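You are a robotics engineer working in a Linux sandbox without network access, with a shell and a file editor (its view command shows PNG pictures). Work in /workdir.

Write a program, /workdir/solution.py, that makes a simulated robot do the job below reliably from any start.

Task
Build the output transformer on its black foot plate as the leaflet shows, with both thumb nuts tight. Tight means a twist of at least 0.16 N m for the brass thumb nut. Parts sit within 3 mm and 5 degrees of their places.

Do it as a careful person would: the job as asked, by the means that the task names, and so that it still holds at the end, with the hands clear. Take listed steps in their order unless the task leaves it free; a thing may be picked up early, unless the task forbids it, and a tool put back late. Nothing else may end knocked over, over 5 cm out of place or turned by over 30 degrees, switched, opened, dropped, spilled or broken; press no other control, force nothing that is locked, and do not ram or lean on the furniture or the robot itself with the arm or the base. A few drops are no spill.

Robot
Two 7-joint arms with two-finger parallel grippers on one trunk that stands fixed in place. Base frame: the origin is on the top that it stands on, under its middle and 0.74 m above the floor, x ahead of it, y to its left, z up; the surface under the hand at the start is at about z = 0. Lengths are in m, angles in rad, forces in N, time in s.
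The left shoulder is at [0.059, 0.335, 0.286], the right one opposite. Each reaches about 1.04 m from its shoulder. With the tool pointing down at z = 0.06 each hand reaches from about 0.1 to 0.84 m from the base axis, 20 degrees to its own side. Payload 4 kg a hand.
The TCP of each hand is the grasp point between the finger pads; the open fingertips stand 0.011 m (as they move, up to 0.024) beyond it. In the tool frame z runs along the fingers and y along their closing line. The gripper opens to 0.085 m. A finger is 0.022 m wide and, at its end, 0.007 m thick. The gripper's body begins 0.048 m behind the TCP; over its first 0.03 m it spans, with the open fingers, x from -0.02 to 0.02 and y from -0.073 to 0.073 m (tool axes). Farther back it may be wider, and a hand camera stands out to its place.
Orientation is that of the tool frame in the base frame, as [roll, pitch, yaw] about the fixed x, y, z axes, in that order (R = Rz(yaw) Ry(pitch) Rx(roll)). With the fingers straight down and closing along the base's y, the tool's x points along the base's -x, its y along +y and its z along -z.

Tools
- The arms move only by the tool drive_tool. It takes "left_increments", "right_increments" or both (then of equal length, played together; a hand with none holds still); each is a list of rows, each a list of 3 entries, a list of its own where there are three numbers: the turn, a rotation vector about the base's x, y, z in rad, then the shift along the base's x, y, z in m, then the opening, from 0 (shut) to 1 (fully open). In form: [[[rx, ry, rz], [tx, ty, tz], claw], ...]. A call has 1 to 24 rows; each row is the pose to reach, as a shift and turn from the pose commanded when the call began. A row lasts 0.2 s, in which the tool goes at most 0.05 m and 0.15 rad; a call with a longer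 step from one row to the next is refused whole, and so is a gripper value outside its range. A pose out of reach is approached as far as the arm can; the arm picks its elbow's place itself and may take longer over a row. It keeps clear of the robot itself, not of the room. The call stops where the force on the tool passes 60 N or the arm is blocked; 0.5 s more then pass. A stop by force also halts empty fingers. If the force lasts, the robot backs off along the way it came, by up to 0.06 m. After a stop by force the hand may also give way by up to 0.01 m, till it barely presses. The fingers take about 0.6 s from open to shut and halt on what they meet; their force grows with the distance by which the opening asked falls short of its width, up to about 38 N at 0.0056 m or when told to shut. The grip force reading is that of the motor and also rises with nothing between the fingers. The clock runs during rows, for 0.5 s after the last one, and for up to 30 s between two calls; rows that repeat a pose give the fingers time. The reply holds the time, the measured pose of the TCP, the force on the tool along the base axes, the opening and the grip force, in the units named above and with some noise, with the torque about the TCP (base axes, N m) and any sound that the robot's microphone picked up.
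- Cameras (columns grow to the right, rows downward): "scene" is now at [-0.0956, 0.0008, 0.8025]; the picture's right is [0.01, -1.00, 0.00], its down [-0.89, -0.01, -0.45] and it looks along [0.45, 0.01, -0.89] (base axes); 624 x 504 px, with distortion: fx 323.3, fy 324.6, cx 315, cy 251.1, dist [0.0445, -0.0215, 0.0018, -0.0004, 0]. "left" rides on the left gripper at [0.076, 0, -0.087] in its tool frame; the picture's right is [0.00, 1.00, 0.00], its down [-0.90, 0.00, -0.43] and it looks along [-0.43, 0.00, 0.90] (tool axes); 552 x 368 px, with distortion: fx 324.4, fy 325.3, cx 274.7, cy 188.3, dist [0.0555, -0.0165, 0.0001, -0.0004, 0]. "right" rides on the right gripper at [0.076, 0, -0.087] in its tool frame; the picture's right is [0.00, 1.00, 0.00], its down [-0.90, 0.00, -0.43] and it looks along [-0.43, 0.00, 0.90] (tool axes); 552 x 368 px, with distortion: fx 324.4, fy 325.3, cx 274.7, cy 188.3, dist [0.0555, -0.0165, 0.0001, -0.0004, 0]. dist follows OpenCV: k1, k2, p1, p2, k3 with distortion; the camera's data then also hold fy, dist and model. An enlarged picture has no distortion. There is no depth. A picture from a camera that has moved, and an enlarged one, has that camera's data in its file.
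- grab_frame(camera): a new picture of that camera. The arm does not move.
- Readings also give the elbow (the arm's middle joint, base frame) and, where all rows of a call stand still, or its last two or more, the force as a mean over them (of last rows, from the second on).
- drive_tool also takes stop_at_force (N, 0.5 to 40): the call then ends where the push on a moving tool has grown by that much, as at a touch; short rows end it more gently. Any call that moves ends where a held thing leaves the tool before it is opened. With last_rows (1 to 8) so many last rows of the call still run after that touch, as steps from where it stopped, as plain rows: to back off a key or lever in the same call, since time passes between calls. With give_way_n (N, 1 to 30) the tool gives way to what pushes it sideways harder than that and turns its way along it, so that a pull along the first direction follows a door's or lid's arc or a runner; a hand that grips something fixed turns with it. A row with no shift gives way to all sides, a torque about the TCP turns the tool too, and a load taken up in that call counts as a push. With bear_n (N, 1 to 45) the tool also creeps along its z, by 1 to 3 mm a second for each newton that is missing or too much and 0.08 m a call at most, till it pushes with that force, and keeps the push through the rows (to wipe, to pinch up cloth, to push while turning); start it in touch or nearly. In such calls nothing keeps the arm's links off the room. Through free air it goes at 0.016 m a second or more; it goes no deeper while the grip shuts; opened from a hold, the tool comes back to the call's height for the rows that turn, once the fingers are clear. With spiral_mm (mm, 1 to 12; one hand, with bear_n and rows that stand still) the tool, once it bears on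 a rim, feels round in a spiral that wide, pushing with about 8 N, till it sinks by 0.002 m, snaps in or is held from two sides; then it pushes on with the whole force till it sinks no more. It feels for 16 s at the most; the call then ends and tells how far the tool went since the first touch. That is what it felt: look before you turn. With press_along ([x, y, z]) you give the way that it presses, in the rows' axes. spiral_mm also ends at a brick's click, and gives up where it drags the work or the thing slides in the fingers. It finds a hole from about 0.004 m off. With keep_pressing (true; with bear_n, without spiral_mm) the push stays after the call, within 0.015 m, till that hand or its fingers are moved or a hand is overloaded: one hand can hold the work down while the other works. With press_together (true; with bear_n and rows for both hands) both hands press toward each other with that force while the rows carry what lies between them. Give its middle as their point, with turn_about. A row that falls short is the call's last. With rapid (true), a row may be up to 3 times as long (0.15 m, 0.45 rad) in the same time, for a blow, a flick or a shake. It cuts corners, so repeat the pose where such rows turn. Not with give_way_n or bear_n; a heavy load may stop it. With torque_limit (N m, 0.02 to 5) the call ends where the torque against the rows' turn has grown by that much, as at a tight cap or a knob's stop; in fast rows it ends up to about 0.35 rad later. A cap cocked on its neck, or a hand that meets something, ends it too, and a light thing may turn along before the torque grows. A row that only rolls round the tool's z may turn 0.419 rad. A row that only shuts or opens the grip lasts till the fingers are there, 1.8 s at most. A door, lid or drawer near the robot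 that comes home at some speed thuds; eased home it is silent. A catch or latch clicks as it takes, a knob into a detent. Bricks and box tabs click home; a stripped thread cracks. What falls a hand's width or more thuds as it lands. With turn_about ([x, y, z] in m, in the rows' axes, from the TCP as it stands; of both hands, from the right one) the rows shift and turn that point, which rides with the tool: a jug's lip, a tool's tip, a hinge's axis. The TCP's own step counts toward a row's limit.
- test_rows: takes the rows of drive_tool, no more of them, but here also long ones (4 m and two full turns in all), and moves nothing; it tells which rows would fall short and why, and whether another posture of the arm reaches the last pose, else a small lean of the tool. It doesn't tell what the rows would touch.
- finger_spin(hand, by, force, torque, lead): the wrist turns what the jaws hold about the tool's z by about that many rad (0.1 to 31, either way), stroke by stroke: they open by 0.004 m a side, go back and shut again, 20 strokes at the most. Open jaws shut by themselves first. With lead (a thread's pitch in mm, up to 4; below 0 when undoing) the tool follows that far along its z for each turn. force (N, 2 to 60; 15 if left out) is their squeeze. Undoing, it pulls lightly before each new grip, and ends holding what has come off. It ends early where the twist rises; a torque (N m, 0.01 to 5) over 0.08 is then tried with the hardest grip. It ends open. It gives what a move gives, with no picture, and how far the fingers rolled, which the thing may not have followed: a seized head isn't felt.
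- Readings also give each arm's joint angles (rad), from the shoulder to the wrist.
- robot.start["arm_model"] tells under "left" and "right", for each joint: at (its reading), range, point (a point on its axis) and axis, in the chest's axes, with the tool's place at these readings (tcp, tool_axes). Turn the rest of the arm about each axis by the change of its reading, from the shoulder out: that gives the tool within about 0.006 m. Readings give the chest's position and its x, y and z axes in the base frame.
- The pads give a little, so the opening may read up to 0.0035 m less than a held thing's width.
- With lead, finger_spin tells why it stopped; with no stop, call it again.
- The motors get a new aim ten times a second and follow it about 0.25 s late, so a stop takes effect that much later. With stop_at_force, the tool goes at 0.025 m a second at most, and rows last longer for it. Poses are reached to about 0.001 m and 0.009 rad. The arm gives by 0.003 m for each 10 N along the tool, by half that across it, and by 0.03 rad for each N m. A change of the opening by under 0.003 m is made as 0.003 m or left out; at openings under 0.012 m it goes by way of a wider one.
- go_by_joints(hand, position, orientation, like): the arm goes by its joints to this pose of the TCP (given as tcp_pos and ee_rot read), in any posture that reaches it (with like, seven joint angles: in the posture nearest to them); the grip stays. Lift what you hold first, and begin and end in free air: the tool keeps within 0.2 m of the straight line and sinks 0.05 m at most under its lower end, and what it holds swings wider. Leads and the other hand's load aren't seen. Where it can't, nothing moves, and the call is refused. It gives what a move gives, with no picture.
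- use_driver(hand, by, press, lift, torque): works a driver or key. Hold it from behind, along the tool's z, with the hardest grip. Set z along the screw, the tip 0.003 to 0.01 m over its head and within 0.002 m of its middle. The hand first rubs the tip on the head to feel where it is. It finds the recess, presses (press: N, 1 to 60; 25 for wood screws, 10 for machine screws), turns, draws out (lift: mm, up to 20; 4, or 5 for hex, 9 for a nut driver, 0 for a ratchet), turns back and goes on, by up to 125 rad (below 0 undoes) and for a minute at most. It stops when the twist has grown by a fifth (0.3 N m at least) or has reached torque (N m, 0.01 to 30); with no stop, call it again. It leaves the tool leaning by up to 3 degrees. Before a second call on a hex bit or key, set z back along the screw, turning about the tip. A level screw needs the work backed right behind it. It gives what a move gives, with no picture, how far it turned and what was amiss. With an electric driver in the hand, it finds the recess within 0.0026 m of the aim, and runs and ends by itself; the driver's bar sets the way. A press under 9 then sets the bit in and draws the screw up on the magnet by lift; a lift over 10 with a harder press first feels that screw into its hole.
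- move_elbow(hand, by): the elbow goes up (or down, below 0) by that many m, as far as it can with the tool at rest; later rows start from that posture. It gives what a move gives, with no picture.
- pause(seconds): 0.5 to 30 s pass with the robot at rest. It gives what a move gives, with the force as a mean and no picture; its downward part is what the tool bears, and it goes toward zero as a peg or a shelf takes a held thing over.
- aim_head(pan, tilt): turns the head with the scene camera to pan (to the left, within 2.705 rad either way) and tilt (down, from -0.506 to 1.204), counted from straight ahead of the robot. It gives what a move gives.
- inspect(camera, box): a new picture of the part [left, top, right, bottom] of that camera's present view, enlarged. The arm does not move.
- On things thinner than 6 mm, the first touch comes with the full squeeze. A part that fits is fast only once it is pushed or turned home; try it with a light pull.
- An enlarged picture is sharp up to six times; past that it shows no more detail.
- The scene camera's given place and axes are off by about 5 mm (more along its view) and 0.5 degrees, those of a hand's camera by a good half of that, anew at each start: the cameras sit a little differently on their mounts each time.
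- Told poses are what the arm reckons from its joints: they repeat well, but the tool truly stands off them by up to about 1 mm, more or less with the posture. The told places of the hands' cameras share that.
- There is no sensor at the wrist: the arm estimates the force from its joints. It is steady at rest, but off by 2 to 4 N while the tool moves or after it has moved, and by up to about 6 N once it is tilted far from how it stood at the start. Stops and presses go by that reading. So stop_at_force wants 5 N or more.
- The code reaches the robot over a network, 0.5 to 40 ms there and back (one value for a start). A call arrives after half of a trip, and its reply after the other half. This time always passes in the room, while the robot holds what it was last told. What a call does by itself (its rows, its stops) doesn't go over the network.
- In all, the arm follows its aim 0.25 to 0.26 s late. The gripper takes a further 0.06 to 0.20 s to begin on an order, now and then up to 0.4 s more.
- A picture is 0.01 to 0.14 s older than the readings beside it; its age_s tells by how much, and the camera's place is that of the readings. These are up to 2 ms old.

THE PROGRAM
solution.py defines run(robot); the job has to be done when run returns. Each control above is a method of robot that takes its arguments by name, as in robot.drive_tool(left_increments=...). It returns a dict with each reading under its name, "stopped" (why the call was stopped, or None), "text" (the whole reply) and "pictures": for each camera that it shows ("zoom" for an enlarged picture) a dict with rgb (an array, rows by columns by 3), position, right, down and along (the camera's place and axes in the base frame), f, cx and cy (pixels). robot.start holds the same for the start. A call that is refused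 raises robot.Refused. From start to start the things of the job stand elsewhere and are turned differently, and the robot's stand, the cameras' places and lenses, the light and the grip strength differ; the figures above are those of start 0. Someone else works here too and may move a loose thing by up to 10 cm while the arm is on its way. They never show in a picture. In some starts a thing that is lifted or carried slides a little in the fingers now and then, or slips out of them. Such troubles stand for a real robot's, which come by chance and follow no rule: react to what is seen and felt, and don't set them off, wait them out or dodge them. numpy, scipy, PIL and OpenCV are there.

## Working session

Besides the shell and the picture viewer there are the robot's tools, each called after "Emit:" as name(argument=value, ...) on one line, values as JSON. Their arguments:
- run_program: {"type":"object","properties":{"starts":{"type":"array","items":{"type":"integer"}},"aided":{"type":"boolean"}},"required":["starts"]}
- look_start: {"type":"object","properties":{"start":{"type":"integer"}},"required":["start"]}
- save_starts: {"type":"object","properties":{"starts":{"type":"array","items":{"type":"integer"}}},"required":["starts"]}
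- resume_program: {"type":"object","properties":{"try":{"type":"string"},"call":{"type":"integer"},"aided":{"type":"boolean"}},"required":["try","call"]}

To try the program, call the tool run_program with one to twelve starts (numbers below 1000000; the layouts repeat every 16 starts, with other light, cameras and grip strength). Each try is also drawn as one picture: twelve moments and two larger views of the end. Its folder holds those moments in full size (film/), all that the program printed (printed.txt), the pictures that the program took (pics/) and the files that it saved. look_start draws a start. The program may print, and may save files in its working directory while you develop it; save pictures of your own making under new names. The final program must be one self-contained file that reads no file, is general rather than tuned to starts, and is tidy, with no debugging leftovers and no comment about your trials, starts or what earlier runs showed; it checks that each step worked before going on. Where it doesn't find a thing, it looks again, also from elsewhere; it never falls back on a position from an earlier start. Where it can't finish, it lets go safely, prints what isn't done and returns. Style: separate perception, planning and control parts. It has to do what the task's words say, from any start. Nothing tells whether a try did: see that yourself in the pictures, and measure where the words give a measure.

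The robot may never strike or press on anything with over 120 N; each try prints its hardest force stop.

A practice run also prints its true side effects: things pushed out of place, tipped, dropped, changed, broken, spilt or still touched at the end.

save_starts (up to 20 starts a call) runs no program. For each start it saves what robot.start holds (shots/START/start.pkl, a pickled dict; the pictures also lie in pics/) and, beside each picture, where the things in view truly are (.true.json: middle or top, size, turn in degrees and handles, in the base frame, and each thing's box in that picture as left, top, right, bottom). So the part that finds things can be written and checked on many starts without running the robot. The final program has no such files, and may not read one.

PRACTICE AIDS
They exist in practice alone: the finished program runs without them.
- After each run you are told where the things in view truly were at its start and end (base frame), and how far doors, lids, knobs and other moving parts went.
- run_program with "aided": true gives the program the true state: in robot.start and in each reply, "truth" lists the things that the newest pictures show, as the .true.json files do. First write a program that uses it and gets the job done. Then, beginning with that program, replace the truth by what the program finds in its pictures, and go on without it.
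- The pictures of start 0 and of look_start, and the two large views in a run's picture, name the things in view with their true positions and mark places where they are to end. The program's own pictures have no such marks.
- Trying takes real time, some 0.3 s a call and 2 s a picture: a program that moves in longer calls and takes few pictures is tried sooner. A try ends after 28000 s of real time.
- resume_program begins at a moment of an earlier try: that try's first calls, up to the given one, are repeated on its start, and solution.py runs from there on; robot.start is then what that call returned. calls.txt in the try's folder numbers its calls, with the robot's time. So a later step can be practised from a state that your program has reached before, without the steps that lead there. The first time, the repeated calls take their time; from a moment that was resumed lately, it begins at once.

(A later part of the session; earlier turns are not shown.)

```bash
cd /workdir && cat src/60_builder.py
```

```text
# ======================================================================================
# Control: handling one part
# ======================================================================================

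TOUCH = 7  # N


class Handler:
    """Takes parts up, keeps track of how they sit in the hand, and puts them down."""

    def __init__(self, pilot, scout):
        self.pilot, self.scout, self.planner, self.world = pilot, scout, pilot.planner, pilot.world

    def choose_grip(self, part, seat):
        """A grip for building the part in, or else one for laying it down where that can be had; or None."""
        planner, kind = self.planner, part.kind
        for shunned in (part.failed_grips, [])[:1 + bool(part.failed_grips)]:
            grip = (planner.plan(part, [seat], kind.lean, shunned)
                    or planner.plan(part, planner.resting_places(part), STEEPEST, shunned))
            if grip:
                return grip
        return None

    def pin_down(self, part):
        """Measure a part's pose from two sides, for want of a grip from which to look at it."""
        arm = self.pilot.go_to_see(part.T[:3, 3], 0.24)
        views = self.sight(arm, part, []) if arm else []
        if not views:
            self.give_up(part)
        self.pilot.approach(arm, self.planner.aside(arm, arm.tool, 1.5))
        self.sight(arm, part, views)

    def give_up(self, part):
        self.world.loose.remove(part)
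        self.scout.decoys.append(part)
        raise Setback(f"the {part.kind.name} isn't where it was seen")

    def sight(self, arm, part, earlier):
        """Look at a loose part and correct its pose; returns the views that show it where it is now, if any."""
        view = self.pilot.look(arm, apply(part.T, part.shape.corners), 0.012 if earlier else 0.02, part)
        fit = follow(part.kind, part.T, [view], self.world)
        if fit is None or (fit.merit < LIKELY and not (earlier and norm(fit.T[:3, 3] - part.T[:3, 3]) < 4 * MM)):
            return []
        both = follow(part.kind, fit.T, [view, *earlier], self.world, 0.004, 0) if earlier else None
        if both is not None and both.quality > fit.quality - 0.15:
            part.T = both.T
            return [view, *earlier]
        part.T = fit.T
        return [view]

    def take(self, part, seat):
        """Close in on a part, looking at it on the way, and lift it; returns the arm that holds it."""
        views, arm, misses = [], None, 0
        for _ in range(8):
            grip, planned = self.choose_grip(part, seat), part.T
            if grip is None:
                self.pin_down(part)
                grip, planned, views = self.choose_grip(part, seat), part.T, []
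            if grip is None:
                raise Setback(f"there is no way to grip the {part.kind.name}")
            views, arm = views if grip.arm is arm else [], grip.arm
            ready, near = backed_off(grip.tool, READY), bool(views)
            if near:
                if not self.planner.hand_clear(ready, arm.opening):
                    arm.set_jaws(grip.opening)
                self.pilot.approach(arm, ready)
            else:
                self.pilot.travel(arm, self.planner.aside(arm, aloft(ready, FULL_OPENING), SIDES[misses]))
                arm.set_jaws(FULL_OPENING)
            views = self.sight(arm, part, views[:2])
            misses += not views
            if misses == 2:
                self.give_up(part)
            tool = part.T @ inverse(planned) @ grip.tool
            if (near and len(views) > 1 and norm(difference(part.T, planned) * [1, 1, 1, 0.04, 0.04, 0.04]) < 4 * MM
                    and self.planner.hand_clear(tool, grip.opening, part, extra=-0.5 * MM)
                    and self.planner.hand_clear(shifted(tool, EZ * 0.4 * MM), grip.width, part, extra=-0.5 * MM)):
                part.failed_grips.append(grip)
                self.grasp(arm, part, tool, grip)
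                part.failed_grips.clear()
                return arm
        raise Setback(f"the {part.kind.name} can't be pinned down")

    def grasp(self, arm, part, tool, grip):
        kind, ready = part.kind, arm.tool
        arm.claw = grip.opening / FULL_OPENING
        arm.move(backed_off(tool, 0.03), 0.08)
        if arm.glide(tool, 0.025, stop_at_force=TOUCH + 2) and norm(difference(tool, arm.tool)[:3]) > 2 * MM:
            arm.glide(ready)
            raise Setback(f"the fingers met something over the {kind.name}")
        if kind.thin and part.T[2, 3] < self.world.ground(part.T[:3, 3]) + 4 * MM:
            arm.set_jaws(grip.width + 4 * MM)
            arm.glide(backed_off(tool, -5 * MM), 0.005, stop_at_force=TOUCH)
        arm.set_jaws(0)
        if not -4 * MM < arm.opening - grip.width < 2 * MM:
            arm.set_jaws(max(grip.opening, arm.opening + RELEASE))
            arm.glide(ready)
            raise Setback(f"the jaws didn't close on the {kind.name}")
        self.world.loose.remove(part)
        part.T = inverse(arm.tool) @ part.T
        part.T[1, 3] = 0
        arm.load, arm.load_width = part, grip.width
        arm.move(shifted(arm.tool, EZ * 0.02), 0.05)
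        self.pilot.rise(arm)
        self.check_load(arm)

    def check_load(self, arm):
        """Measure how the held part sits in the hand."""
        part = arm.load
        if arm.lost_load:
            raise Setback(f"the {part.kind.name} has slipped out")
        view = arm.look(apply(arm.tool @ part.T, part.shape.corners), 0.008, self.world.blockers())
        fit = find_in_hand(part.kind, part.T, [view.relative_to(arm.tool)])
        if fit.quality < 0.45:
            raise Setback(f"the {part.kind.name} isn't seen in the hand")
        part.T = part.kind.nearest(fit.T, part.T)

    def let_go(self, arm):
        part, arm.load = arm.load, None
        part.T = arm.tool @ part.T
        arm.set_jaws(arm.load_width + RELEASE)
        arm.move(shifted(arm.tool, EZ * 0.02), 0.05)
        self.pilot.rise(arm)

    def lay_down(self, arm):
        """Put the held part on a free spot, as near to upright as the grip allows."""
        part = arm.load
        in_air = Part(part.kind, arm.tool @ part.T)
        for as_it_is, most_drop in ((False, 9), (True, 30)):
            placing = self.planner.placing(arm, arm.joints, in_air, part.T, arm.load_width,
                                           self.planner.resting_places(in_air, as_it_is), STEEPEST + 0.2, most_drop)
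            if placing:
                break
        else:
            raise Setback(f"there is no place to lay the {part.kind.name} down")
        self.pilot.approach(arm, shifted(placing.T, EZ * 0.04) @ inverse(part.T))
        low = shifted(placing.T, EZ * (placing.drop - 0.5 * MM)) @ inverse(part.T)
        if not arm.glide(shifted(low, EZ * 0.008), 0.025, stop_at_force=TOUCH):
            arm.glide(low, 0.01, stop_at_force=TOUCH)
        self.world.loose.append(part)
        self.let_go(arm)
        part.T = placing.T


# ======================================================================================
# Control: building the transformer
# ======================================================================================

ROUNDS = 12       # the most for one step
HOVER = 2.5 * MM  # over the guide's top, where the aim is checked for the last time
STAGE = 2.5 * MM  # the way down between two checks of the aim
ON_FOOT = spread(2 * MM, 1.5 * MM, 0.003, 0.01)

NUT_PLAY = 0.9 * MM  # left under each nut until both are down; one nut alone would tip the clamp
RUNNING_TORQUE = 0.25
TIGHT_TORQUE = 0.45  # N m as the arm estimates it, which may be up to 0.2 more than the true twist
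LEAST_SLIP = 0.28    # N m: where the fingers slip on a nut at less, that proves nothing


class Fastening:
    """A thumb nut on its stud, and the hand that turns it."""

    def __init__(self, pilot, arm, step, seat):
        self.pilot, self.arm, self.step, self.seat, self.nut = pilot, arm, step, seat, arm.load
        R = arm.tool[:3, :3]
        self.tool = pose(seat[:3, 3] + EZ * (fingertip(NUT.size[1]) - NUT.depths.mean()), swing(R[:, 2], -EZ) @ R)
        self.gap, self.tight = None, False

    def spin(self, turns, torque):
        """Turn the nut that is between the fingers; returns why that stopped early, if it did, and the angle."""
        arm = self.arm
        arm.load, arm.claw, self.gap = None, (NUT.size[1] + 2 * RELEASE) / FULL_OPENING, None
        reply = self.pilot.link.call("finger_spin", hand=arm.side, by=2 * math.pi * turns, force=20, torque=torque, lead=PITCH)
        arm.move(shifted(arm.tool, EZ * 0.015), 0.05)
        return reply["stopped"], reply["fingers rolled"]

    def measure(self):
        """See how far the nut stands over its seat; False if it isn't on the stud."""
        arm = self.arm
        board = next(part for part in self.pilot.world.built[1:] if part.kind is TERMINAL)
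        self.pilot.rise(arm)
        arm.set_jaws(FULL_OPENING)
        views = self.pilot.look_from_both_sides(arm, aloft(self.tool, FULL_OPENING), self.step.landmarks, 0.024, self.nut)
        fit = find_nut(self.seat, board, views)
        if fit is not None:
            self.gap = fit.T[2, 3] - board.T[2, 3] - (NUT.size[2] / 2 - TERMINAL.shape.low[2])
            self.nut.T = shifted(self.seat, EZ * self.gap)
            print("   gap", self.gap * 1000, fit.quality)
        return fit is not None

    def turn(self, turns, torque):
        """Put the fingers round the nut, where it was last measured, and turn it."""
        arm, tool = self.arm, shifted(self.tool, EZ * max(self.gap, 0.0))
        self.pilot.approach(arm, aloft(tool, NUT.size[1]))
        arm.set_jaws(NUT.size[1] + 2 * RELEASE)
        arm.move(shifted(tool, EZ * 0.012), 0.08)
        if arm.glide(tool, 0.015, stop_at_force=TOUCH + 2):
            raise Setback("the fingers met something over the thumb nut")
        return self.spin(turns, torque)

    def tighten(self):
        """Turn the nut till it resists; returns whether it was as good as tight before."""
        stopped, rolled = self.turn(3, TIGHT_TORQUE)
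        slip = re.search(r"about ([\d.]+) N m", stopped or "")
        self.tight = bool(stopped) and (float(slip[1]) > LEAST_SLIP if slip else "torque asked" in stopped)
        print("   tighten", stopped, rolled)
        return self.tight and rolled < 4


class Builder:
    """Goes through the steps of the leaflet, going on from what is seen and felt after each setback."""

    def __init__(self, pilot, scout):
        self.pilot, self.scout, self.planner, self.world = pilot, scout, pilot.planner, pilot.world
        self.handler = Handler(pilot, scout)
        self.done, self.fastenings = set(), []
        self.tries, self.finished = 0, False

    def holder(self):
        return next((arm for arm in self.pilot.arms if arm.load), None)

    def build(self):
        rounds = collections.Counter()
        while not self.finished:
            step = next((step for step in STEPS if step not in self.done), None)
            rounds[step] += 1
            if rounds[step] > ROUNDS:
                raise Setback("too many attempts have failed")
            try:
                self.advance(step) if step else self.fasten()
            except Setback as setback:
                print(f"Setback: {setback}")
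                self.recover()

    def recover(self):
        """Draw the hands up, and give a part up as lost if it is no longer between the fingers."""
        for arm in self.pilot.arms:
            if arm.lost_load:
                arm.load = None
            if not arm.parked:
                arm.glide(aloft(arm.tool, arm.opening, arm.load), 0.05)

    def advance(self, step):
        """Take a step's part, unless it is held already, and build it in or lay it down for a better grip."""
        arm = self.holder()
        if arm is None:
            reference, seat = self.reference(step)
            self.tries = 0
            arm = self.handler.take(self.scout.find(step.kind), reference.T @ seat)
        self.tries += 1
        if self.tries > 3 or not self.build_in(arm, step, feel=self.tries > 1):
            self.handler.lay_down(arm)

    def reference(self, step):
        """The thing by which a step's part is aimed, and the part's seat relative to it."""
        if step.kind in (WASHER, RED_COIL, YELLOW_COIL):
            return self.world.built[1], inverse(STEPS[0].seat) @ step.seat
        return self.world.foot, step.seat

    def build_in(self, arm, step, feel):
        """Aim the held part at its place, put it there and check it; False if the grip doesn't allow that."""
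        part = arm.load
        reference, seat = self.reference(step)
        placing = self.planner.placing(arm, arm.joints, part, part.T, arm.load_width, [reference.T @ seat], part.kind.lean)
        if placing is None or not self.can_spin(part):
            return False
        seat = inverse(reference.T) @ placing.T
        high = aloft(placing.T @ inverse(part.T), arm.opening, part)
        views = self.pilot.look_from_both_sides(arm, high, step.landmarks, 0.012, reference)
        fit = refine(reference.shape, reference.T, views, ON_FOOT)
        if fit.quality < 0.3:
            raise Setback(f"the place for the {part.kind.name} isn't seen")
        reference.T = fit.T
        seat = reference.T @ seat
        self.aim(arm, shifted(seat, EZ * (step.travel + HOVER)))
        if not self.can_spin(part):
            return False
        if step.kind is NUT:
            self.start_nut(arm, step, seat)
        else:
            self.slide_home(arm, step, shifted(seat, EZ * (placing.drop or -0.3 * MM)), feel)
            self.handler.let_go(arm)
            self.check_seat(arm, step, part, seat)
        part.margin = 0.0
        self.world.built.append(part)
        self.done.add(step)
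        return True

    @staticmethod
    def can_spin(part):
        """A held nut has to lie on the tool's axis, about which it will be turned."""
        return part.kind is not NUT or (abs(part.T[0, 3]) < 1.5 * MM and abs(part.T[2, 2]) > math.cos(0.07))

    def aim(self, arm, entry):
        """Bring the held part to a pose in stages, measuring each time how it sits in the hand."""
        part, holds = arm.load, []
        self.handler.check_load(arm)
        arm.move(aloft(entry @ inverse(part.T), arm.opening, part))
        arm.move(shifted(entry, EZ * 3 * STAGE) @ inverse(part.T))
        for k, gain in ((2, 1.0), (1, 0.8), (0, 0.6)):
            self.handler.check_load(arm)
            holds = [T for T in holds if norm(difference(T, part.T)[:3]) < 0.7 * MM] + [part.T]
            part.T = nudged(part.T, np.mean([difference(T, part.T) for T in holds], axis=0))
            gain = gain if len(holds) > 1 else 1.0
            step_down = difference(shifted(entry, EZ * k * STAGE) @ inverse(part.T), arm.tool)
            if arm.drive([step_down * [gain, gain, 1, gain, gain, gain]]):
                raise Setback(f"the {part.kind.name} was stopped over its place")
            print("   aim error", difference(shifted(entry, EZ * k * STAGE), arm.tool @ part.T) * 1000)

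    def slide_home(self, arm, step, home, feel):
        """Lower the aimed part, slowly on to its guide; feel round for the way in if asked to."""
        part = arm.load
        home = home @ inverse(part.T)
        entered = shifted(home, EZ * max(0.0, arm.tool[2, 3] - home[2, 3] - HOVER - 0.006))
        arm.glide(entered, 0.008, stop_at_force=TOUCH)
        if feel and step.travel and arm.tool[2, 3] > entered[2, 3] + 2 * MM and not arm.lost_load:
            arm.drive([np.zeros(6)] * 2, bear_n=TOUCH, spiral_mm=2, press_along=[0, 0, -1])
            home[:2, 3] = arm.tool[:2, 3]
        if home[2, 3] + 0.5 * MM < arm.tool[2, 3] < entered[2, 3] + 2 * MM:
            arm.glide(home, 0.02, stop_at_force=TOUCH + 5 * feel)
        if arm.lost_load or arm.tool[2, 3] > home[2, 3] + 1.8 * MM:
            raise Setback(f"the {part.kind.name} doesn't go home")

    def check_seat(self, arm, step, part, seat):
        """See that a part lies where it should; if it is seen elsewhere, it counts as loose again."""
        arm.set_jaws(FULL_OPENING)
        part.T = seat
        views = self.pilot.look_from_both_sides(arm, arm.tool, step.landmarks[:1], 0.012, part)
        fit = refine(part.shape, seat, views, spread(2 * MM, 2 * MM, 0.02, 0.03))
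        print("   seated", part.kind.name, round(fit.quality, 2), difference(fit.T, part.T) * 1000)
        if merit(part.kind, fit, views[0]) < LIKELY or not step.admits(seat, fit.T):
            other = find_near_seat(part.kind, seat, views)
            fit = other if other is not None and other.quality > fit.quality + 0.05 else fit
            if not step.admits(seat, fit.T):
                part.T = fit.T
                self.world.loose.append(part)
                raise Setback(f"the {part.kind.name} doesn't sit right")
        if step.kind is CORE:
            part.T = fit.T

    def start_nut(self, arm, step, seat):
        """Set the aimed nut on its stud and give it its first turns."""
        arm.glide(shifted(seat, EZ * 0.003) @ inverse(arm.load.T), 0.005, stop_at_force=5)
        if arm.lost_load:
            raise Setback("the thumb nut has slipped out")
        fastening = Fastening(self.pilot, arm, step, seat)
        fastening.nut.T = arm.tool @ arm.load.T
        print("   touch", (fastening.nut.T - seat)[:3, 3] * 1000)
        fastening.spin(3.8, RUNNING_TORQUE)
        self.fastenings.append(fastening)

    def check_nut(self, fastening):
        if fastening.gap is None and not fastening.measure():
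            self.fastenings.remove(fastening)
            self.world.built.remove(fastening.nut)
            self.done.remove(fastening.step)
            raise Setback("a thumb nut isn't on its stud")

    def fasten(self):
        """Run both nuts down, then tighten them by turns until neither gives any more."""
        for fastening in self.fastenings[::-1]:
            for _ in range(5):
                self.check_nut(fastening)
                if fastening.gap < NUT_PLAY + 0.5 * MM:
                    break
                fastening.turn(min(3.8, (fastening.gap - NUT_PLAY) / (PITCH * MM)), RUNNING_TORQUE)
            else:
                raise Setback("a thumb nut doesn't run down")
        for fastening in itertools.islice(itertools.cycle(self.fastenings), 7):
            self.check_nut(fastening)
            if fastening.tighten() and all(other.tight for other in self.fastenings):
                break
        else:
            raise Setback("the thumb nuts don't get tight")
        for fastening in self.fastenings:
            self.check_nut(fastening)
            if abs(fastening.gap) > 2 * MM:
                raise Setback("a thumb nut is tight but not down")
        self.finished = True

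    def stand_down(self):
        """Put down whatever is still held and draw both arms back."""
        self.recover()
        arm = self.holder()
        if arm is not None:
            self.handler.lay_down(arm)
        self.pilot.park_both()

    def undone(self):
        names = [step.kind.name for step in STEPS if step not in self.done]
        return (f"not built in: {', '.join(names)}; " if names else "") + "the thumb nuts aren't known to be tight"


def run(robot):
    pilot = Pilot(robot)
    scout = Scout(pilot)
    builder = Builder(pilot, scout)
    try:
        pilot.unfold()
        scout.find_bench()
        scout.search(pilot.world.missing)
        builder.build()
        print("The transformer is built and both thumb nuts are tight.")
    except Setback as setback:
        print(f"Not finished, as {setback}: {builder.undone()}.")
    try:
        builder.stand_down()
    except Setback as setback:
        print(f"The hands couldn't be drawn clear: {setback}.")
```

```bash
cd /workdir && cat src/10_geometry.py src/20_models.py
```

```text
import collections
import copy
import functools
import itertools
import math
import re

import cv2
import numpy as np
from scipy.optimize import least_squares
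from scipy.spatial.transform import Rotation

MM = 0.001
EX, EY, EZ = np.eye(3)
SIDES = (-1, 1)


# ======================================================================================
# Geometry: poses are 4 x 4 matrices, lengths are in metres
# ======================================================================================

def unit(v):
    v = np.asarray(v, float)
    return v / np.maximum(np.linalg.norm(v, axis=-1, keepdims=True), 1e-12)


def norm(v):
    return float(np.linalg.norm(v))


def rot(vector):
    return Rotation.from_rotvec(vector).as_matrix()


def rotvec(matrix):
    return Rotation.from_matrix(matrix[:3, :3]).as_rotvec()


def pose(position=(0, 0, 0), rotation=np.eye(3)):
    T = np.eye(4)
    T[:3, :3], T[:3, 3] = rotation, position
    return T


def turn(vector):
    return pose(rotation=rot(vector))


def inverse(T):
    return pose(-T[:3, :3].T @ T[:3, 3], T[:3, :3].T)


def apply(T, points):
    return np.asarray(points) @ T[:3, :3].T + T[:3, 3]


def shifted(T, shift):
    return pose(T[:3, 3] + shift, T[:3, :3])


def nudged(T, step):
    """T shifted by step[:3] and turned about its own origin by step[3:], in base axes."""
    return pose(T[:3, 3] + step[:3], rot(step[3:]) @ T[:3, :3])


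def difference(A, B):
    """The step with which nudged(B, step) is A."""
    return np.r_[A[:3, 3] - B[:3, 3], rotvec(A[:3, :3] @ B[:3, :3].T)]


def swing(a, b):
    """The smallest rotation that takes the direction a to the direction b."""
    axis = np.cross(unit(a), unit(b))
    return rot(unit(axis) * math.atan2(norm(axis), unit(a) @ unit(b)))


def angle_between(a, b):
    return math.acos(np.clip(unit(a) @ unit(b), -1, 1))


def heading(T):
    return math.atan2(T[1, 0], T[0, 0])


def on_table(T):
    return pose(T[:3, 3] * [1, 1, 0], rot(EZ * heading(T)))


def tilt_of(tool):
    """How far a tool leans from pointing straight down."""
    return angle_between(tool[:3, 2], -EZ)


def grid(*axes):
    return np.stack(np.meshgrid(*axes, indexing="ij"), -1).reshape(-1, len(axes))


class Slab:
    """A box with rounded upright corners, given in mm; a cylinder is its roundest case.

    outlined: whether its edges are looked for in pictures; rims: which of its lower and upper rim are sharp
    """

    def __init__(self, length, width, bottom, top, radius=0.0, x=0.0, y=0.0, outlined=True, rims=SIDES):
        self.centre = np.array([x, y, (bottom + top) / 2]) * MM
        self.half = np.array([length, width, top - bottom]) * MM / 2
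        self.radius = radius * MM
        self.outlined, self.rims = outlined, rims
        self.round = radius * 2 >= max(length, width)

    def side_distance(self, points):
        """Signed distance of the points from the outline, seen along z."""
        a = np.abs(points[..., 0] - self.centre[0]) - self.half[0] + self.radius
        b = np.abs(points[..., 1] - self.centre[1]) - self.half[1] + self.radius
        return np.hypot(np.maximum(a, 0), np.maximum(b, 0)) + np.minimum(np.maximum(a, b), 0) - self.radius

    def distance(self, points):
        """Signed distance of the points from the surface."""
        side, end = self.side_distance(points), np.abs(points[..., 2] - self.centre[2]) - self.half[2]
        return np.hypot(np.maximum(side, 0), np.maximum(end, 0)) + np.minimum(np.maximum(side, end), 0)

    def rim(self, step):
        """Points round the outline at mid height, and the outward normals there."""
        inner = self.half[:2] - self.radius
        points, normals = [], []
        for k in range(4):
            out = np.round([math.cos(k * math.pi / 2), math.sin(k * math.pi / 2)])
            along = np.array([-out[1], out[0]])
            reach = abs(along @ inner)
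            count = int(round(2 * reach / step))
            for s in (np.arange(count) + 0.5) / max(count, 1):
                points.append(out * self.half[:2] + along * reach * (2 * s - 1))
                normals.append(out)
            count = max(6 if self.round else 1, int(round(self.radius * math.pi / 2 / step))) if self.radius else 0
            for s in (np.arange(count) + 0.5) / max(count, 1):
                normal = out * math.cos(s * math.pi / 2) + along * math.sin(s * math.pi / 2)
                points.append((out + along) * inner + normal * self.radius)
                normals.append(normal)
        flat = np.zeros((len(points), 1))
        return np.hstack([points, flat]) + self.centre, np.hstack([normals, flat])

    def heights(self, step):
        count = max(1, int(round(2 * self.half[2] / step)))
        return ((np.arange(count) + 0.5) / count * 2 - 1) * self.half[2]

    def creases(self, step, rims):
        """Points on the edges, each with the normals of the two faces that meet there."""
        points, normals = self.rim(step)
        found = [(points + s * self.half[2] * EZ, normals, np.tile(s * EZ, (len(points), 1))) for s in rims]
        if not self.radius:
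            z = self.heights(step)[:, None]
            for sx, sy in itertools.product(SIDES, repeat=2):
                corner = self.centre + self.half * [sx, sy, 0]
                found.append((corner + z * EZ, np.tile(sx * EX, (len(z), 1)), np.tile(sy * EY, (len(z), 1))))
        return found

    def limbs(self, eye, step):
        """Points on the two lines along which a cylinder turns away from the eye."""
        dx, dy = eye[:2] - self.centre[:2]
        if math.hypot(dx, dy) < 2 * self.radius:
            return np.zeros((0, 3))
        spread = math.acos(self.radius / math.hypot(dx, dy))
        z = self.heights(step)[:, None]
        angles = math.atan2(dy, dx) + np.array([-spread, spread])
        return np.vstack([self.centre + self.radius * np.array([math.cos(a), math.sin(a), 0]) + z * EZ
                          for a in angles])


def cylinder(diameter, bottom, top, **options):
    return Slab(diameter, diameter, bottom, top, diameter / 2, **options)


class Shape:
    """Slabs joined together, less some through holes, with the edges that a camera can see.

    step: the spacing of the points on its edges; grain: the size of a knurl or other detail that is left out
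    """

    def __init__(self, solids, holes=(), step=2.0, grain=0.0):
        self.solids, self.holes, self.step, self.grain = list(solids), list(holes), step * MM, grain * MM
        self.low = np.min([s.centre - s.half for s in self.solids], axis=0)
        self.high = np.max([s.centre + s.half for s in self.solids], axis=0)
        self.corners = grid(*zip(self.low, self.high))
        self.reach = float(np.linalg.norm(self.corners, axis=1).max())
        self.points, self.tangents = self.edges([(s, s.rims) for s in self.solids + self.holes if s.outlined])
        self.skin = self.edges([(s, SIDES) for s in self.solids])[0]

    def inside(self):
        """Points spread through the material, in no order."""
        cells = grid(*[np.linspace(a + 0.9 * MM, b - 0.9 * MM, count) for a, b, count in zip(self.low, self.high, (12, 9, 6))])
        return np.random.default_rng(0).permutation(cells[self.distance(cells) < -0.8 * MM])

    def edges(self, slabs):
        """Points and tangents on those edges of the slabs (each with its rims) that are edges of the whole."""
        drawn = [crease for slab, rims in slabs for crease in slab.creases(self.step, rims)]
        points, first, second = [np.vstack(column) for column in zip(*drawn)] if drawn else np.zeros((3, 0, 3))
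        filled = sum(self.distance(points + 0.1 * MM * (a * first + b * second)) < 0
                     for a, b in itertools.product(SIDES, repeat=2))
        real = filled % 2 == 1
        return points[real], np.cross(first, second)[real]

    def distance(self, points):
        d = self.solids[0].distance(points)
        for solid in self.solids[1:]:
            d = np.minimum(d, solid.distance(points))
        for hole in self.holes:
            d = np.maximum(d, -hole.side_distance(points))
        return d

    def touches(self, points, margin):
        """Whether any of the points is nearer to this shape than the margin."""
        near = points[((points > self.low - margin) & (points < self.high + margin)).all(axis=1)]
        return len(near) > 0 and self.distance(near).min() < margin

    def hides(self, points, eye):
        """Which of the points have this shape between them and the eye (all in its own frame)."""
        rays = eye - points
        rays = np.where(np.abs(rays) < 1e-9, 1e-9, rays)
        length = np.linalg.norm(rays, axis=1)
        hidden = np.zeros(len(points), bool)
        for solid in self.solids:
            a = (solid.centre - solid.half - points) / rays
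            b = (solid.centre + solid.half - points) / rays
            enter = np.maximum(np.minimum(a, b).max(axis=1), 0.3 * MM / length)
            leave = np.minimum(np.maximum(a, b).min(axis=1), 1)
            cut = np.flatnonzero((leave > enter) & ~hidden)
            if len(cut):
                t = enter[cut, None] + (leave - enter)[cut, None] * np.linspace(0.03, 0.97, 9)
                samples = points[cut, None] + t[..., None] * rays[cut, None]
                d = solid.distance(samples)
                for hole in self.holes:
                    d = np.maximum(d, -hole.side_distance(samples))
                hidden[cut] = (d < -0.02 * MM).any(axis=1)
        return hidden

    def edges_seen_from(self, eye):
        points, tangents = [self.points], [self.tangents]
        for solid in self.solids:
            if solid.round and solid.outlined:
                limbs = solid.limbs(eye, self.step)
                limbs = limbs[self.distance(limbs) > -0.05 * MM]
                points.append(limbs)
                tangents.append(np.tile(EZ, (len(limbs), 1)))
        points, tangents = np.vstack(points), np.vstack(tangents)
        seen = ~self.hides(points, eye)
        return points[seen], tangents[seen]


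def collide(first, A, second, B, margin):
    """Whether two shapes at the poses A and B are nearer to each other than the margin."""
    relative = inverse(B) @ A
    if norm(np.maximum(np.maximum(second.low - relative[:3, 3], relative[:3, 3] - second.high), 0)) > first.reach + margin:
        return False
    return (second.touches(apply(relative, first.skin), margin)
            or first.touches(apply(inverse(relative), second.skin), margin))


# ======================================================================================
# Models of the kit, the bench and the hand (slabs and depths in mm)
# ======================================================================================

STUD_X = 58
STUD_TOP = 118
PITCH = 1.0
BOARD_TOP = 9

# The foot plate's frame lies on the table under its middle, x along the line of the studs.
FOOT = Shape(
    [Slab(150, 70, 9, 15)]
    + [Slab(94.8, 5, 15, 20, y=s * 14.9) for s in SIDES] + [Slab(5, 24.8, 15, 20, x=s * 44.9) for s in SIDES]
    + [Slab(126, 13, 9, 15, y=s * 41.5, outlined=False) for s in SIDES]
    + [Slab(13, 46, 9, 15, x=s * 81.5, outlined=False) for s in SIDES]
    + [cylinder(11, 15, 20, x=s * STUD_X, outlined=False) for s in SIDES]
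    + [cylinder(5.85, 20, STUD_TOP - 2, x=s * STUD_X, rims=()) for s in SIDES]
    + [cylinder(3.9, STUD_TOP - 2, STUD_TOP, x=s * STUD_X, rims=(1,)) for s in SIDES], step=2.5)

# The kit board's frame lies on the table under its middle, x to the right and y away from the robot.
BOARD = Shape([Slab(620, 280, 0, BOARD_TOP)], step=8)
BOARD_BULK = Shape([Slab(619, 279, 0, BOARD_TOP - 1.5, outlined=False)], step=100)
FOOT_POCKET = pose([0, -60 * MM, 0])
BEYOND_MAT = Shape([Slab(100, 1200, 0, 70, x=-435), Slab(600, 1200, 0, 135, x=-785), Slab(270, 1200, 0, 45, x=520)], step=20)
WALL = Shape([Slab(400, 3000, 0, 2000, x=860, outlined=False)], step=500)

LEAFLET = Shape([Slab(420, 297, -2, 0, y=148.5), Slab(420, 20, -16, -2, y=10, outlined=False)], step=10)
LEAFLET_LEAN, LEAFLET_FOOT = 1.035, 13 * MM
TABLE = Shape([Slab(3000, 3000, -100, 0, outlined=False)], step=500)
MAST_FOOT = Shape([Slab(140, 52, 0, 110, x=2), cylinder(104, 0, 20)], step=10)
MAST = Shape([*MAST_FOOT.solids, Slab(70, 50, 110, 650, x=-10)], step=10)
ARM_FOOT = Shape([cylinder(94, 0, 290)], step=10)
ARM_BASE = Shape([*ARM_FOOT.solids, cylinder(130, 220, 350)], step=10)

UPRIGHT, ON_END, ON_SIDE, INVERTED = np.eye(3), rot(EY * math.pi / 2), rot(EX * math.pi / 2), rot(EX * math.pi)

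# Colours as log(red / green), log(green / blue) and how far they may stray with the light.
GREY, RED, YELLOW, BROWN = (0.03, 0.1, 0.27), (0.95, 0.15, 0.45), (0.25, 1.1, 0.5), (0.55, 0.5, 0.25)


class Kind:
    """A sort of part. Its frame lies in its middle, x along its length and z up as it is built in.

    closings: the axes along which the jaws can close on it
    depths:   the most and the least that the fingertips may reach past its middle
    rests:    the ways it can lie, each with the number of quarter turns that then stand it upright
    lean:     how far the tool may lean while it is built in
    thin:     whether, lying flat, it has to be taken with the fingertips on the surface
    clarity:  the share of its edges that a good picture shows
    """

    def __init__(self, name, colour, shape, closings, depths, rests,
                 lean=0.3, two_faced=True, turned=False, thin=False, clarity=0.9):
        self.name, self.colour, self.shape, self.closings, self.rests = name, colour, shape, closings, rests
        self.depths = np.linspace(*depths, min(7, 1 + round((depths[0] - depths[1]) / 1.5))) * MM
        self.lean, self.turned, self.thin, self.clarity = lean, turned, thin, clarity
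        self.size = shape.high - shape.low
        spins = [rot(EZ * a) for a in np.radians(np.arange(0, 360, 15 if turned else 180))]
        faces = [UPRIGHT, INVERTED] if two_faced else [UPRIGHT]
        self.symmetries = [pose(rotation=spin @ face) for face in faces for spin in spins]

    def turns_left(self, T):
        """How many quarter turns a part that lies like this is from upright."""
        ups = np.array([S[:3, :3].T @ T[2, :3] for S in self.symmetries])
        return max(self.rests, key=lambda rest: (ups @ rest[0][2]).max())[1]

    def nearest(self, T, other):
        """Of the poses that look the same as T, the one most like another."""
        alike = max((T @ S for S in self.symmetries), key=lambda P: np.trace(P[:3, :3].T @ other[:3, :3]))
        return pose(T[:3, 3], swing(other[:3, 2], alike[:3, 2]) @ other[:3, :3]) if self.turned else alike

    def height(self, rotation):
        """How high its middle lies over a level surface."""
        return float(-(self.shape.skin @ rotation[2]).min())


BOBBIN = Shape([Slab(54, 48, 4, 5.5, 5), Slab(52, 46, -4, 4, 5, outlined=False), Slab(54, 48, -5.5, -4, 5)],
               [Slab(29.2, 25.2, -5.5, 5.5)])
STUD_HOLES = [cylinder(6.9, -2, 2, x=s * STUD_X) for s in SIDES]

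CORE = Kind("core", GREY,
            Shape([Slab(84, 24, -28, -14), Slab(28, 24, -14, 28)] + [Slab(14, 24, -14, 28, x=s * 35) for s in SIDES]),
            (EY, EZ), (4, -14), [(UPRIGHT, 0), (ON_END, 1), (ON_SIDE, 2), (INVERTED, 2)], two_faced=False)
WASHER = Kind("washer", GREY, Shape([Slab(54, 48, -1, 1, 5)], [Slab(29.2, 25.2, -1, 1)]),
              (EY, EX), (5, -0.6), [(UPRIGHT, 0)], thin=True, clarity=0.84)
RED_COIL, YELLOW_COIL = (Kind(name, colour, BOBBIN, (EY, EX), (4, -2), [(UPRIGHT, 0), (ON_END, 1), (ON_SIDE, 1)], clarity=0.75)
                         for name, colour in (("red coil", RED), ("yellow coil", YELLOW)))
BAR = Kind("core bar", GREY, Shape([Slab(84, 24, -7, 7)]), (EY, EZ), (5, -4), [(UPRIGHT, 0), (ON_END, 1), (ON_SIDE, 2)])
CLAMP = Kind("clamp", GREY,
             Shape([Slab(140, 34, -2, 2, 3)] + [Slab(80, 3.5, -8, -2, y=s * 15, outlined=False) for s in SIDES], STUD_HOLES, 2.5),
             (EY,), (6.5, 2), [(UPRIGHT, 0)], two_faced=False, clarity=0.85)
SPACER = Kind("spacer", GREY, Shape([cylinder(14, -8, 8)], [cylinder(6.8, -8, 8)], 1.0),
              (EY,), (6, -1.5), [(UPRIGHT, 0), (ON_SIDE, 1)], lean=0.85, turned=True)
TERMINAL = Kind("terminal board", BROWN,
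                Shape([Slab(140, 36, -2, 2, 3)] + [cylinder(5, 2, 8, x=x, outlined=False) for x in range(-35, 36, 14)], STUD_HOLES, 2.5),
                (EY,), (7.5, 0.4), [(UPRIGHT, 0)], two_faced=False, thin=True)
NUT = Kind("thumb nut", YELLOW, Shape([cylinder(23.2, -3, 7), cylinder(12, -7, -3)], [cylinder(6.5, -7, 7)], 1.2, 0.45),
           (EY,), (-1, -2.5), [(UPRIGHT, 0), (ON_SIDE, 1), (INVERTED, 2)],
           lean=0.05, two_faced=False, turned=True, clarity=0.8)

# The wooden stands on the kit board: what each is for, its shape and its place.
STANDS = ([(WASHER, Shape([Slab(50, 34, BOARD_TOP, 23)]), pose([0.262, y, 0])) for y in (-0.085, 0, 0.085)]
          + [(kind, Shape([Slab(90, 18, BOARD_TOP, 23)]), pose([x, 0.075, 0])) for kind, x in ((CLAMP, -0.09), (TERMINAL, 0.09))])


class Step:
    """A step of the leaflet: the part, its middle over the foot plate, and the top of what it is slid on to."""

    def __init__(self, kind, height, guide_top, x=0):
        self.kind = kind
        self.seat = pose([x * MM, 0, height * MM])
        self.travel = max(0.0, (guide_top - height) * MM - kind.shape.low[2]) if guide_top else 0.0
        self.tolerance = np.array([1.6, 1.0, 2.4, 50, 50, 25] if kind is BAR else [2.2, 2.2, 2.4, 65, 65, 65]) / 1000

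    @property
    def landmarks(self):
        """Groups of points to look at when aiming, in the foot plate's frame."""
        if self.kind in (SPACER, NUT):
            return [self.seat[:3, 3] * EX + grid([0], [0], [STUD_TOP - 20, STUD_TOP]) * MM]
        if self.kind in (CLAMP, TERMINAL):
            return [grid([s * STUD_X], [0], [STUD_TOP - 20, STUD_TOP]) * MM for s in SIDES]
        if self.kind is CORE:
            return [grid([-STUD_X, STUD_X], [-25, 25], [15, 20]) * MM]
        if self.kind is BAR:
            return [grid([-STUD_X, STUD_X], [-15, 15], [60, STUD_TOP]) * MM]
        return [grid([-42, 42], [-12, 12], [50, 71]) * MM]

    def admits(self, seat, T):
        """Whether a part at the pose T counts as being in its seat."""
        off = inverse(seat) @ self.kind.nearest(T, seat)
        return bool((np.abs(difference(off, np.eye(4))) < self.tolerance).all())


STEPS = [Step(CORE, 43, 20),
         Step(WASHER, 30.1, 71), Step(RED_COIL, 36.9, 71),
         Step(WASHER, 43.5, 71), Step(YELLOW_COIL, 50.2, 71),
         Step(WASHER, 56.8, 71), Step(RED_COIL, 63.5, 71),
         Step(BAR, 78, None), Step(CLAMP, 87, STUD_TOP),
         *(Step(SPACER, 97, STUD_TOP, s * STUD_X) for s in SIDES),
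         Step(TERMINAL, 107, STUD_TOP),
         *(Step(NUT, 116, STUD_TOP, s * STUD_X) for s in SIDES)]

FULL_OPENING = 0.085
PALM = Shape([Slab(40, 146, -95, -47), cylinder(76, -140, -93), Slab(24, 40, -122, -79, x=-42),
              Slab(37, 32, -116, -79, x=80), Slab(125, 90, -175, -138, 20, x=18)], step=6)


def fingertip(opening):
    """How far the fingertips stand beyond the TCP: they swing on an arc as they close."""
    return (24.6 - 55 * (1 - math.sqrt(1 - ((opening / MM / 2 - 4.5) / 57.15) ** 2))) * MM


@functools.cache
def _fingers(opening_mm):
    half, tip = opening_mm / 2, fingertip(opening_mm * MM) / MM
    slabs = [Slab(22, 7, tip - 37.5, tip, y=s * (half + 3.5)) for s in SIDES]
    slabs += [Slab(15, 6, tip - 38, tip - 6, y=s * (half + 10)) for s in SIDES]
    slabs += [Slab(36, 32, -47, tip - 37.5, y=s * (half + 16)) for s in SIDES]
    return Shape(slabs, step=3)


def fingers(opening):
    return _fingers(round(min(opening, FULL_OPENING) / MM))
```

```bash
cd /workdir && cat src/30_vision.py
```

```text
# ======================================================================================
# Perception: fitting a model's edges to pictures
# ======================================================================================

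BINS = 8     # directions into which edges are sorted for a search
GLARE = 150  # how bright the weakest channel of a clipped pixel is when its colour is lost


def camera_pose(picture):
    axes = np.column_stack([picture["right"], picture["down"], picture["along"]])
    return pose(picture["position"], Rotation.from_matrix(axes).as_matrix())


class View:
    """A picture without distortion, its camera, and the known things that can hide others in it."""

    def __init__(self, picture, correction=np.eye(4), blockers=()):
        rgb = np.asarray(picture["rgb"], np.float32)
        self.f, self.centre = picture["f"], np.array([picture["cx"], picture["cy"]])
        self.size = np.array(rgb.shape[1::-1])
        if picture.get("dist") is not None:
            wanted = np.array([[self.f, 0, self.centre[0]], [0, self.f, self.centre[1]], [0, 0, 1]])
            given = wanted.copy()
            given[1, 1] = picture["fy"]
            maps = cv2.initUndistortRectifyMap(given, np.array(picture["dist"]), None, wanted,
                                               tuple(self.size.tolist()), cv2.CV_32FC1)
            rgb = cv2.remap(rgb, *maps, cv2.INTER_CUBIC, borderMode=cv2.BORDER_REPLICATE)
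        self.rgb = rgb
        self.gain = 150 / max(np.percentile(rgb[::4, ::4].mean(axis=2), 75), 40)
        self.told = camera_pose(picture)
        self.camera = self.told @ correction
        self.blockers, self.slop = list(blockers), 0.2 * MM
        self.cache, self.unexplained = {}, np.ones(rgb.shape[:2], np.float32)

    @property
    def eye(self):
        return self.camera[:3, 3]

    def relative_to(self, T):
        """The same picture, with all places reckoned in the frame T."""
        view, back = copy.copy(self), inverse(T)
        view.camera, view.blockers = back @ self.camera, [(shape, back @ P) for shape, P in self.blockers]
        return view

    def without(self, known):
        """The same picture, with known things taken as hiding others and left out of searches."""
        view = copy.copy(self)
        view.blockers, view.cache, view.unexplained = self.blockers + list(known), {}, self.unexplained.copy()
        for shape, T in view.blockers:
            for solid in (solid for solid in shape.solids if solid.outlined):
                rim = solid.rim(3 * MM)
                points = apply(T, np.vstack([rim[0] + 2 * MM * rim[1] + s * solid.half[2] * EZ for s in SIDES]))
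                if self.depth(points).min() > 0.02:
                    cv2.fillConvexPoly(view.unexplained, cv2.convexHull(self.project(points).astype(np.int32)), 0)
        return view

    def project(self, points):
        c = (np.asarray(points) - self.eye) @ self.camera[:3, :3]
        return c[..., :2] / np.maximum(c[..., 2:], 0.01) * self.f + self.centre

    def depth(self, points):
        return np.maximum((np.asarray(points) - self.eye) @ self.camera[:3, 2], 0.01)

    def scale(self, point):
        """Pixels per metre at that point."""
        return self.f / float(self.depth(point))

    def on_plane(self, pixels, z):
        pixels = np.asarray(pixels, float)
        rays = np.concatenate([(pixels - self.centre) / self.f, np.ones_like(pixels[..., :1])], axis=-1)
        rays = rays @ self.camera[:3, :3].T
        toward = math.copysign(1, z - self.eye[2])
        return self.eye + rays * abs(z - self.eye[2]) / np.maximum(toward * rays[..., 2:], 0.05)

    def frames(self, pixels, margin=2):
        return ((pixels >= margin) & (pixels <= self.size - 1 - margin)).all(axis=-1)

    def blocked(self, points):
        hidden = np.zeros(len(points), bool)
        rays = points - self.eye
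        for shape, T in self.blockers:
            share = np.clip(rays @ (T[:3, 3] - self.eye) / (rays * rays).sum(axis=1), 0, 1)
            near = ~hidden & (np.linalg.norm(self.eye + share[:, None] * rays - T[:3, 3], axis=1) < shape.reach)
            if near.any():
                back = inverse(T)
                hidden[near] = shape.hides(apply(back, points[near]), apply(back, self.eye))
        return hidden

    def smoothed(self, sigma):
        level = max(0, round(2 * math.log2(sigma / 0.8)))
        if level not in self.cache:
            self.cache[level] = cv2.GaussianBlur(self.rgb * np.float32(self.gain), (0, 0), 0.8 * 2 ** (level / 2))
        return self.cache[level]

    def colours(self, points):
        pixels = self.project(points)
        pixels = np.round(pixels[self.frames(pixels)]).astype(int)
        return self.rgb[pixels[:, 1], pixels[:, 0]]

    def shrunk(self, cell):
        """The picture in cells of about that many pixels."""
        key = ("shrunk", max(0, round(3 * math.log2(cell))))
        if key not in self.cache:
            size = np.maximum(np.round(self.size / 2 ** (key[1] / 3)).astype(int), 8)
            self.cache[key] = cv2.resize(self.smoothed(0.8), tuple(size.tolist()), interpolation=cv2.INTER_AREA)
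        return self.cache[key]

    def edge_maps(self, cell, faintest):
        """For cells of about that many pixels: how well an edge of each direction is borne out."""
        small = self.shrunk(cell)
        key = ("edges", small.shape, faintest)
        if key not in self.cache:
            gx, gy = (cv2.Sobel(small, cv2.CV_32F, *order) / 8 for order in ((1, 0), (0, 1)))
            c, s = (gx * gx - gy * gy).sum(axis=2), 2 * (gx * gy).sum(axis=2)
            energy = np.hypot(c, s) + 1e-6
            strength = energy / (energy + max(faintest, 12 * np.median(energy)))
            strength *= cv2.resize(self.unexplained, small.shape[1::-1], interpolation=cv2.INTER_AREA)
            maps = []
            for k in range(BINS):
                agree = (1 + (c * math.cos(2 * math.pi * k / BINS) + s * math.sin(2 * math.pi * k / BINS)) / energy) / 2
                maps.append(cv2.GaussianBlur((strength * agree ** 6).astype(np.float32), (0, 0), 0.9))
            self.cache[key] = np.array(maps) - 0.5 * np.mean(maps, axis=0)
        return self.cache[key]

    def colour_map(self, cell, colour):
        """For cells of about that many pixels: how like the colour each is. Glare tells nothing."""
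        small = self.shrunk(cell)
        key = ("colour", small.shape, colour)
        if key not in self.cache:
            likeness = np.where(glaring(small / self.gain), 0.7, 1 / (1 + stray(small, colour) ** 6))
            self.cache[key] = likeness.astype(np.float32)
        return self.cache[key]


def glaring(rgb):
    return (rgb.max(axis=-1) > 245) & (rgb.min(axis=-1) > GLARE)


def stray(rgb, colour):
    """How far pixels are from a colour, in units of what the light can make of it."""
    red, green, blue = np.moveaxis(np.log(np.maximum(rgb, 1)), -1, 0)
    return np.hypot(red - green - colour[0], green - blue - colour[1]) / colour[2]


def outline(view, shape, T, use_blockers=True):
    """The edge points of a shape that a view shows: in the base frame, as pixels, and their normals."""
    points, tangents = shape.edges_seen_from(apply(inverse(T), view.eye))
    points, tangents = apply(T, points), tangents @ T[:3, :3].T
    pixels = view.project(points)
    along = view.project(points + 0.1 * MM * tangents) - pixels
    keep = np.linalg.norm(along, axis=1) > 0.25 * 0.1 * MM * view.f / view.depth(points)
    if use_blockers:
        keep &= view.frames(pixels, 3)
        keep[keep] = ~view.blocked(points[keep])
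    along = unit(along[keep])
    return points[keep], pixels[keep], np.column_stack([-along[:, 1], along[:, 0]])


def nearest_edges(view, pixels, normals, reach, grain):
    """How far along each normal (pixels) the likeliest edge of the picture lies; nan where there is none."""
    spacing = max(0.5, reach / 10, grain)
    image = view.smoothed(max(0.8, spacing))
    count = math.ceil(reach / spacing)
    steps = np.arange(-count - 2, count + 3) * spacing
    along = np.column_stack([normals[:, 1], -normals[:, 0]]) * max(1.5, 2 * spacing)
    lines = []
    for side in (-1, 0, 1):
        at = (pixels[:, None] + side * along[:, None] + steps[:, None] * normals[:, None]).astype(np.float32)
        lines.append(cv2.remap(image, at[..., 0], at[..., 1], cv2.INTER_CUBIC, borderMode=cv2.BORDER_REPLICATE))
    profile = sum(lines) / 3
    slope = np.linalg.norm(profile[:, 2:] - profile[:, :-2], axis=2)
    across = np.linalg.norm(lines[2] - lines[0], axis=2)[:, 2:-2] * spacing / max(1.5, 2 * spacing)
    before, here, after = slope[:, :-2], slope[:, 1:-1], slope[:, 2:]
    floor = 3.0 * max(1.0, math.sqrt(spacing / 0.5))
    peaks = (here >= before) & (here > after) & (here > floor) & (here > 2 * across)
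    merit = peaks * here / (here + 4 * floor) * np.exp(-(steps[2:-2] / reach) ** 2)
    rows, best = np.arange(len(pixels)), merit.argmax(axis=1)
    a, b, c = before[rows, best], here[rows, best], after[rows, best]
    offsets = steps[2:-2][best] + 0.5 * spacing * (a - c) / np.minimum(a - 2 * b + c, -1e-6)
    return np.where(merit[rows, best] > 0, offsets, np.nan)


def claimed_by_another(pixels, normals, offsets, gap):
    """Which of the edges found lie nearer to another edge of the model than to their own."""
    found = pixels + np.nan_to_num(offsets)[:, None] * normals
    along = np.column_stack([normals[:, 1], -normals[:, 0]])
    off = np.abs(found @ normals.T - (pixels * normals).sum(axis=1))
    beside = np.abs(found @ along.T - (pixels * along).sum(axis=1)) < gap
    rival = beside & (np.abs(normals @ normals.T) > 0.95) & (off < 0.7 * np.abs(offsets)[:, None] - 0.3)
    return rival.any(axis=1)


class Fit:
    """A pose that was found, the share of the model's edges (its ends above all) that bear it out, and how sure it is."""

    def __init__(self, T, quality, information):
        self.T, self.quality, self.information, self.merit = T, quality, information, None


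def spread(shift, lift, tip, spin):
    """Standard deviations of a pose: level shift, height, tilt and heading."""
    return np.array([shift, shift, lift, tip, tip, spin])


def refine(shape, T, views, sigma, reach=2.5 * MM, finest=0.4 * MM):
    """Draw the shape's edges on to those of the pictures, near the pose T. Each camera may be a little off."""
    expected, slips = T, np.zeros((len(views), 3))
    rounds = max(2, math.ceil(math.log(reach / finest) / math.log(1.45)))
    weights = np.diag(np.r_[sigma, np.repeat([view.slop for view in views], 3)] ** -2.0)
    for now in list(np.geomspace(reach, finest, rounds)) + [finest]:
        terms = [edge_terms(view, shape, shifted(T, slip), now) for view, slip in zip(views, slips)]
        J, errors, limits, noise = [np.concatenate(column) for column in zip(*terms)]
        owners = np.repeat(np.eye(len(views)), [len(term[0]) for term in terms], axis=0)
        J = np.hstack([J, (owners[:, :, None] * J[:, None, :3]).reshape(len(J), slips.size)])
        errors = np.nan_to_num(errors, nan=1.0)
        pull, step = weights @ np.r_[difference(expected, T), -slips.ravel()], np.zeros(len(weights))
        for _ in range(4):
            trust = np.maximum(1 - ((errors - J @ step) / limits) ** 2, 0) ** 2
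            weighted = J.T * trust / noise ** 2
            information = weighted @ J
            step = np.linalg.solve(information + weights, weighted @ errors + pull)
        T, slips = nudged(T, step[:6]), slips + step[6:].reshape(-1, 3)
    borne_out = np.abs(errors - J @ step) < 0.6 * limits
    quality, ends = borne_out.sum() / max(len(J), 1), np.abs(J[:, :3] @ T[:3, 0]) > 0.6
    if ends.sum() > 15:
        quality = min(quality, borne_out[ends].mean() + 0.35)
    return Fit(T, float(quality), information[:6, :6])


def edge_terms(view, shape, T, reach):
    """For each edge point in view: its motion with the pose, its error, the error's limit and its noise (m)."""
    points, pixels, normals = outline(view, shape, T)
    if not len(points):
        return np.zeros((0, 6)), np.zeros(0), np.zeros(0), np.zeros(0)
    scale = view.f / view.depth(points)
    typical = float(np.median(scale))
    limit = max(reach * typical, 1.5 * shape.grain * typical, 1.3)
    offsets = nearest_edges(view, pixels, normals, limit, shape.grain * typical)
    offsets[claimed_by_another(pixels, normals, offsets, 0.55 * shape.step * typical)] = np.nan
    slant = (normals * (pixels - view.centre)).sum(axis=1) / view.f
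    motion = np.column_stack([normals, -slant]) @ view.camera[:3, :3].T
    J = np.hstack([motion, np.cross(points - T[:3, 3], motion)])
    noise = math.hypot(0.2 / typical, 0.04 * MM) * math.sqrt(max(len(points), 20) / 10)
    return J, offsets / scale, limit / scale, np.full(len(points), noise)


def search(view, shape, guesses, reach, cell, keep=4, colour=None, apart=0.0):
    """Slide each guessed pose over the picture, level and up to `reach` far; the best few that lie apart, with scores.

    Given a colour, the shape must be filled with it, and its edges must be borne out both along and across.
    """
    scale = view.scale(guesses[0][:3, 3])
    maps = view.edge_maps(cell * scale, min(150.0, 20 * (cell / MM) ** 2))
    if colour:
        maps = np.concatenate([maps, view.colour_map(cell * scale, colour)[None]])
    shrink = maps.shape[:0:-1] / view.size
    radius = math.ceil(reach * scale * shrink[0])
    maps = np.pad(maps, ((0, 0), (2 * radius, 2 * radius), (2 * radius, 2 * radius)))
    windows = np.lib.stride_tricks.sliding_window_view(maps, (2 * radius + 1,) * 2, axis=(1, 2))

    def mean_under(pixels, layers, most):
        thin = slice(None, None, 1 + len(pixels) // most)
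        cells = np.round((pixels[thin] + 0.5) * shrink - 0.5).astype(int) + radius
        near = ((cells >= 0) & (cells < windows.shape[2:0:-1])).all(axis=1)
        return windows[layers[thin][near], cells[near, 1], cells[near, 0]].sum(axis=0) / math.sqrt(max(1, near.sum() * len(near)))

    found = []
    for T in guesses:
        _, pixels, normals = outline(view, shape, T, use_blockers=False)
        angles = np.arctan2(normals[:, 1], normals[:, 0])
        layers = np.round(angles / math.pi * BINS).astype(int) % BINS
        if colour:
            lengthwise = np.cos(2 * angles - np.angle(np.exp(2j * angles).sum())) > 0
            along, across = (np.maximum(mean_under(pixels[which], layers[which], 70), 0) for which in (lengthwise, ~lengthwise))
            filled = mean_under(view.project(apply(T, shape.inside)), np.full(len(shape.inside), BINS), 23)
            scores = np.sqrt(along * across) * np.minimum(filled / 0.65, 1)
        else:
            scores = mean_under(pixels, layers, 150)
        row, column = np.unravel_index(scores.argmax(), scores.shape)
        pixel = view.project(T[:3, 3]) + (np.array([column, row]) - radius) / shrink
        if scores[row, column] > 0:
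            found.append((float(scores[row, column]), pose(view.on_plane(pixel, T[2, 3]), T[:3, :3])))
    best = []
    for score, T in sorted(found, key=lambda item: -item[0]):
        if len(best) < keep and all(norm(difference(T, other) * np.repeat([1, shape.reach], 3)) > apart for _, other in best):
            best.append((score, T))
    return best


def locate(shape, guesses, views, sigma, reach, cell=1.0 * MM, keep=4, finest=0.4 * MM, colour=None):
    """The best fit that a search from these guesses in the first view leads to, or None."""
    leads = search(views[0], shape, guesses, reach, cell, keep, colour, 2.5 * cell)
    fits = [refine(shape, T, views, sigma, 2.5 * cell, finest) for _, T in leads]
    return max(fits, key=lambda fit: fit.quality, default=None)


def calibrate(sightings):
    """A hand camera's true place on its mount, from fits of the foot plate seen from several sides."""
    slop = np.diag(spread(0.25 * MM, 0.25 * MM, 0.001, 0.001) ** 2)
    whiten = [np.linalg.cholesky(np.linalg.inv(np.linalg.inv(fit.information + np.eye(6)) + slop)).T
              for _, fit in sightings]
    level = on_table(sightings[0][1].T)

    def misfit(x):
        correction, foot = pose(x[:3], rot(x[3:6])), nudged(level, x[6:])
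        errors = [w @ difference(view.told @ correction @ inverse(view.camera) @ fit.T, foot)
                  for w, (view, fit) in zip(whiten, sightings)]
        return np.concatenate(errors + [x[:6] / spread(4 * MM, 7 * MM, 0.008, 0.008),
                                        x[6:] / spread(1, 0.7 * MM, 0.001, 1)])

    x = least_squares(misfit, np.zeros(12), x_scale=MM, loss="soft_l1", f_scale=2).x
    return pose(x[:3], rot(x[3:6])), nudged(level, x[6:])
```

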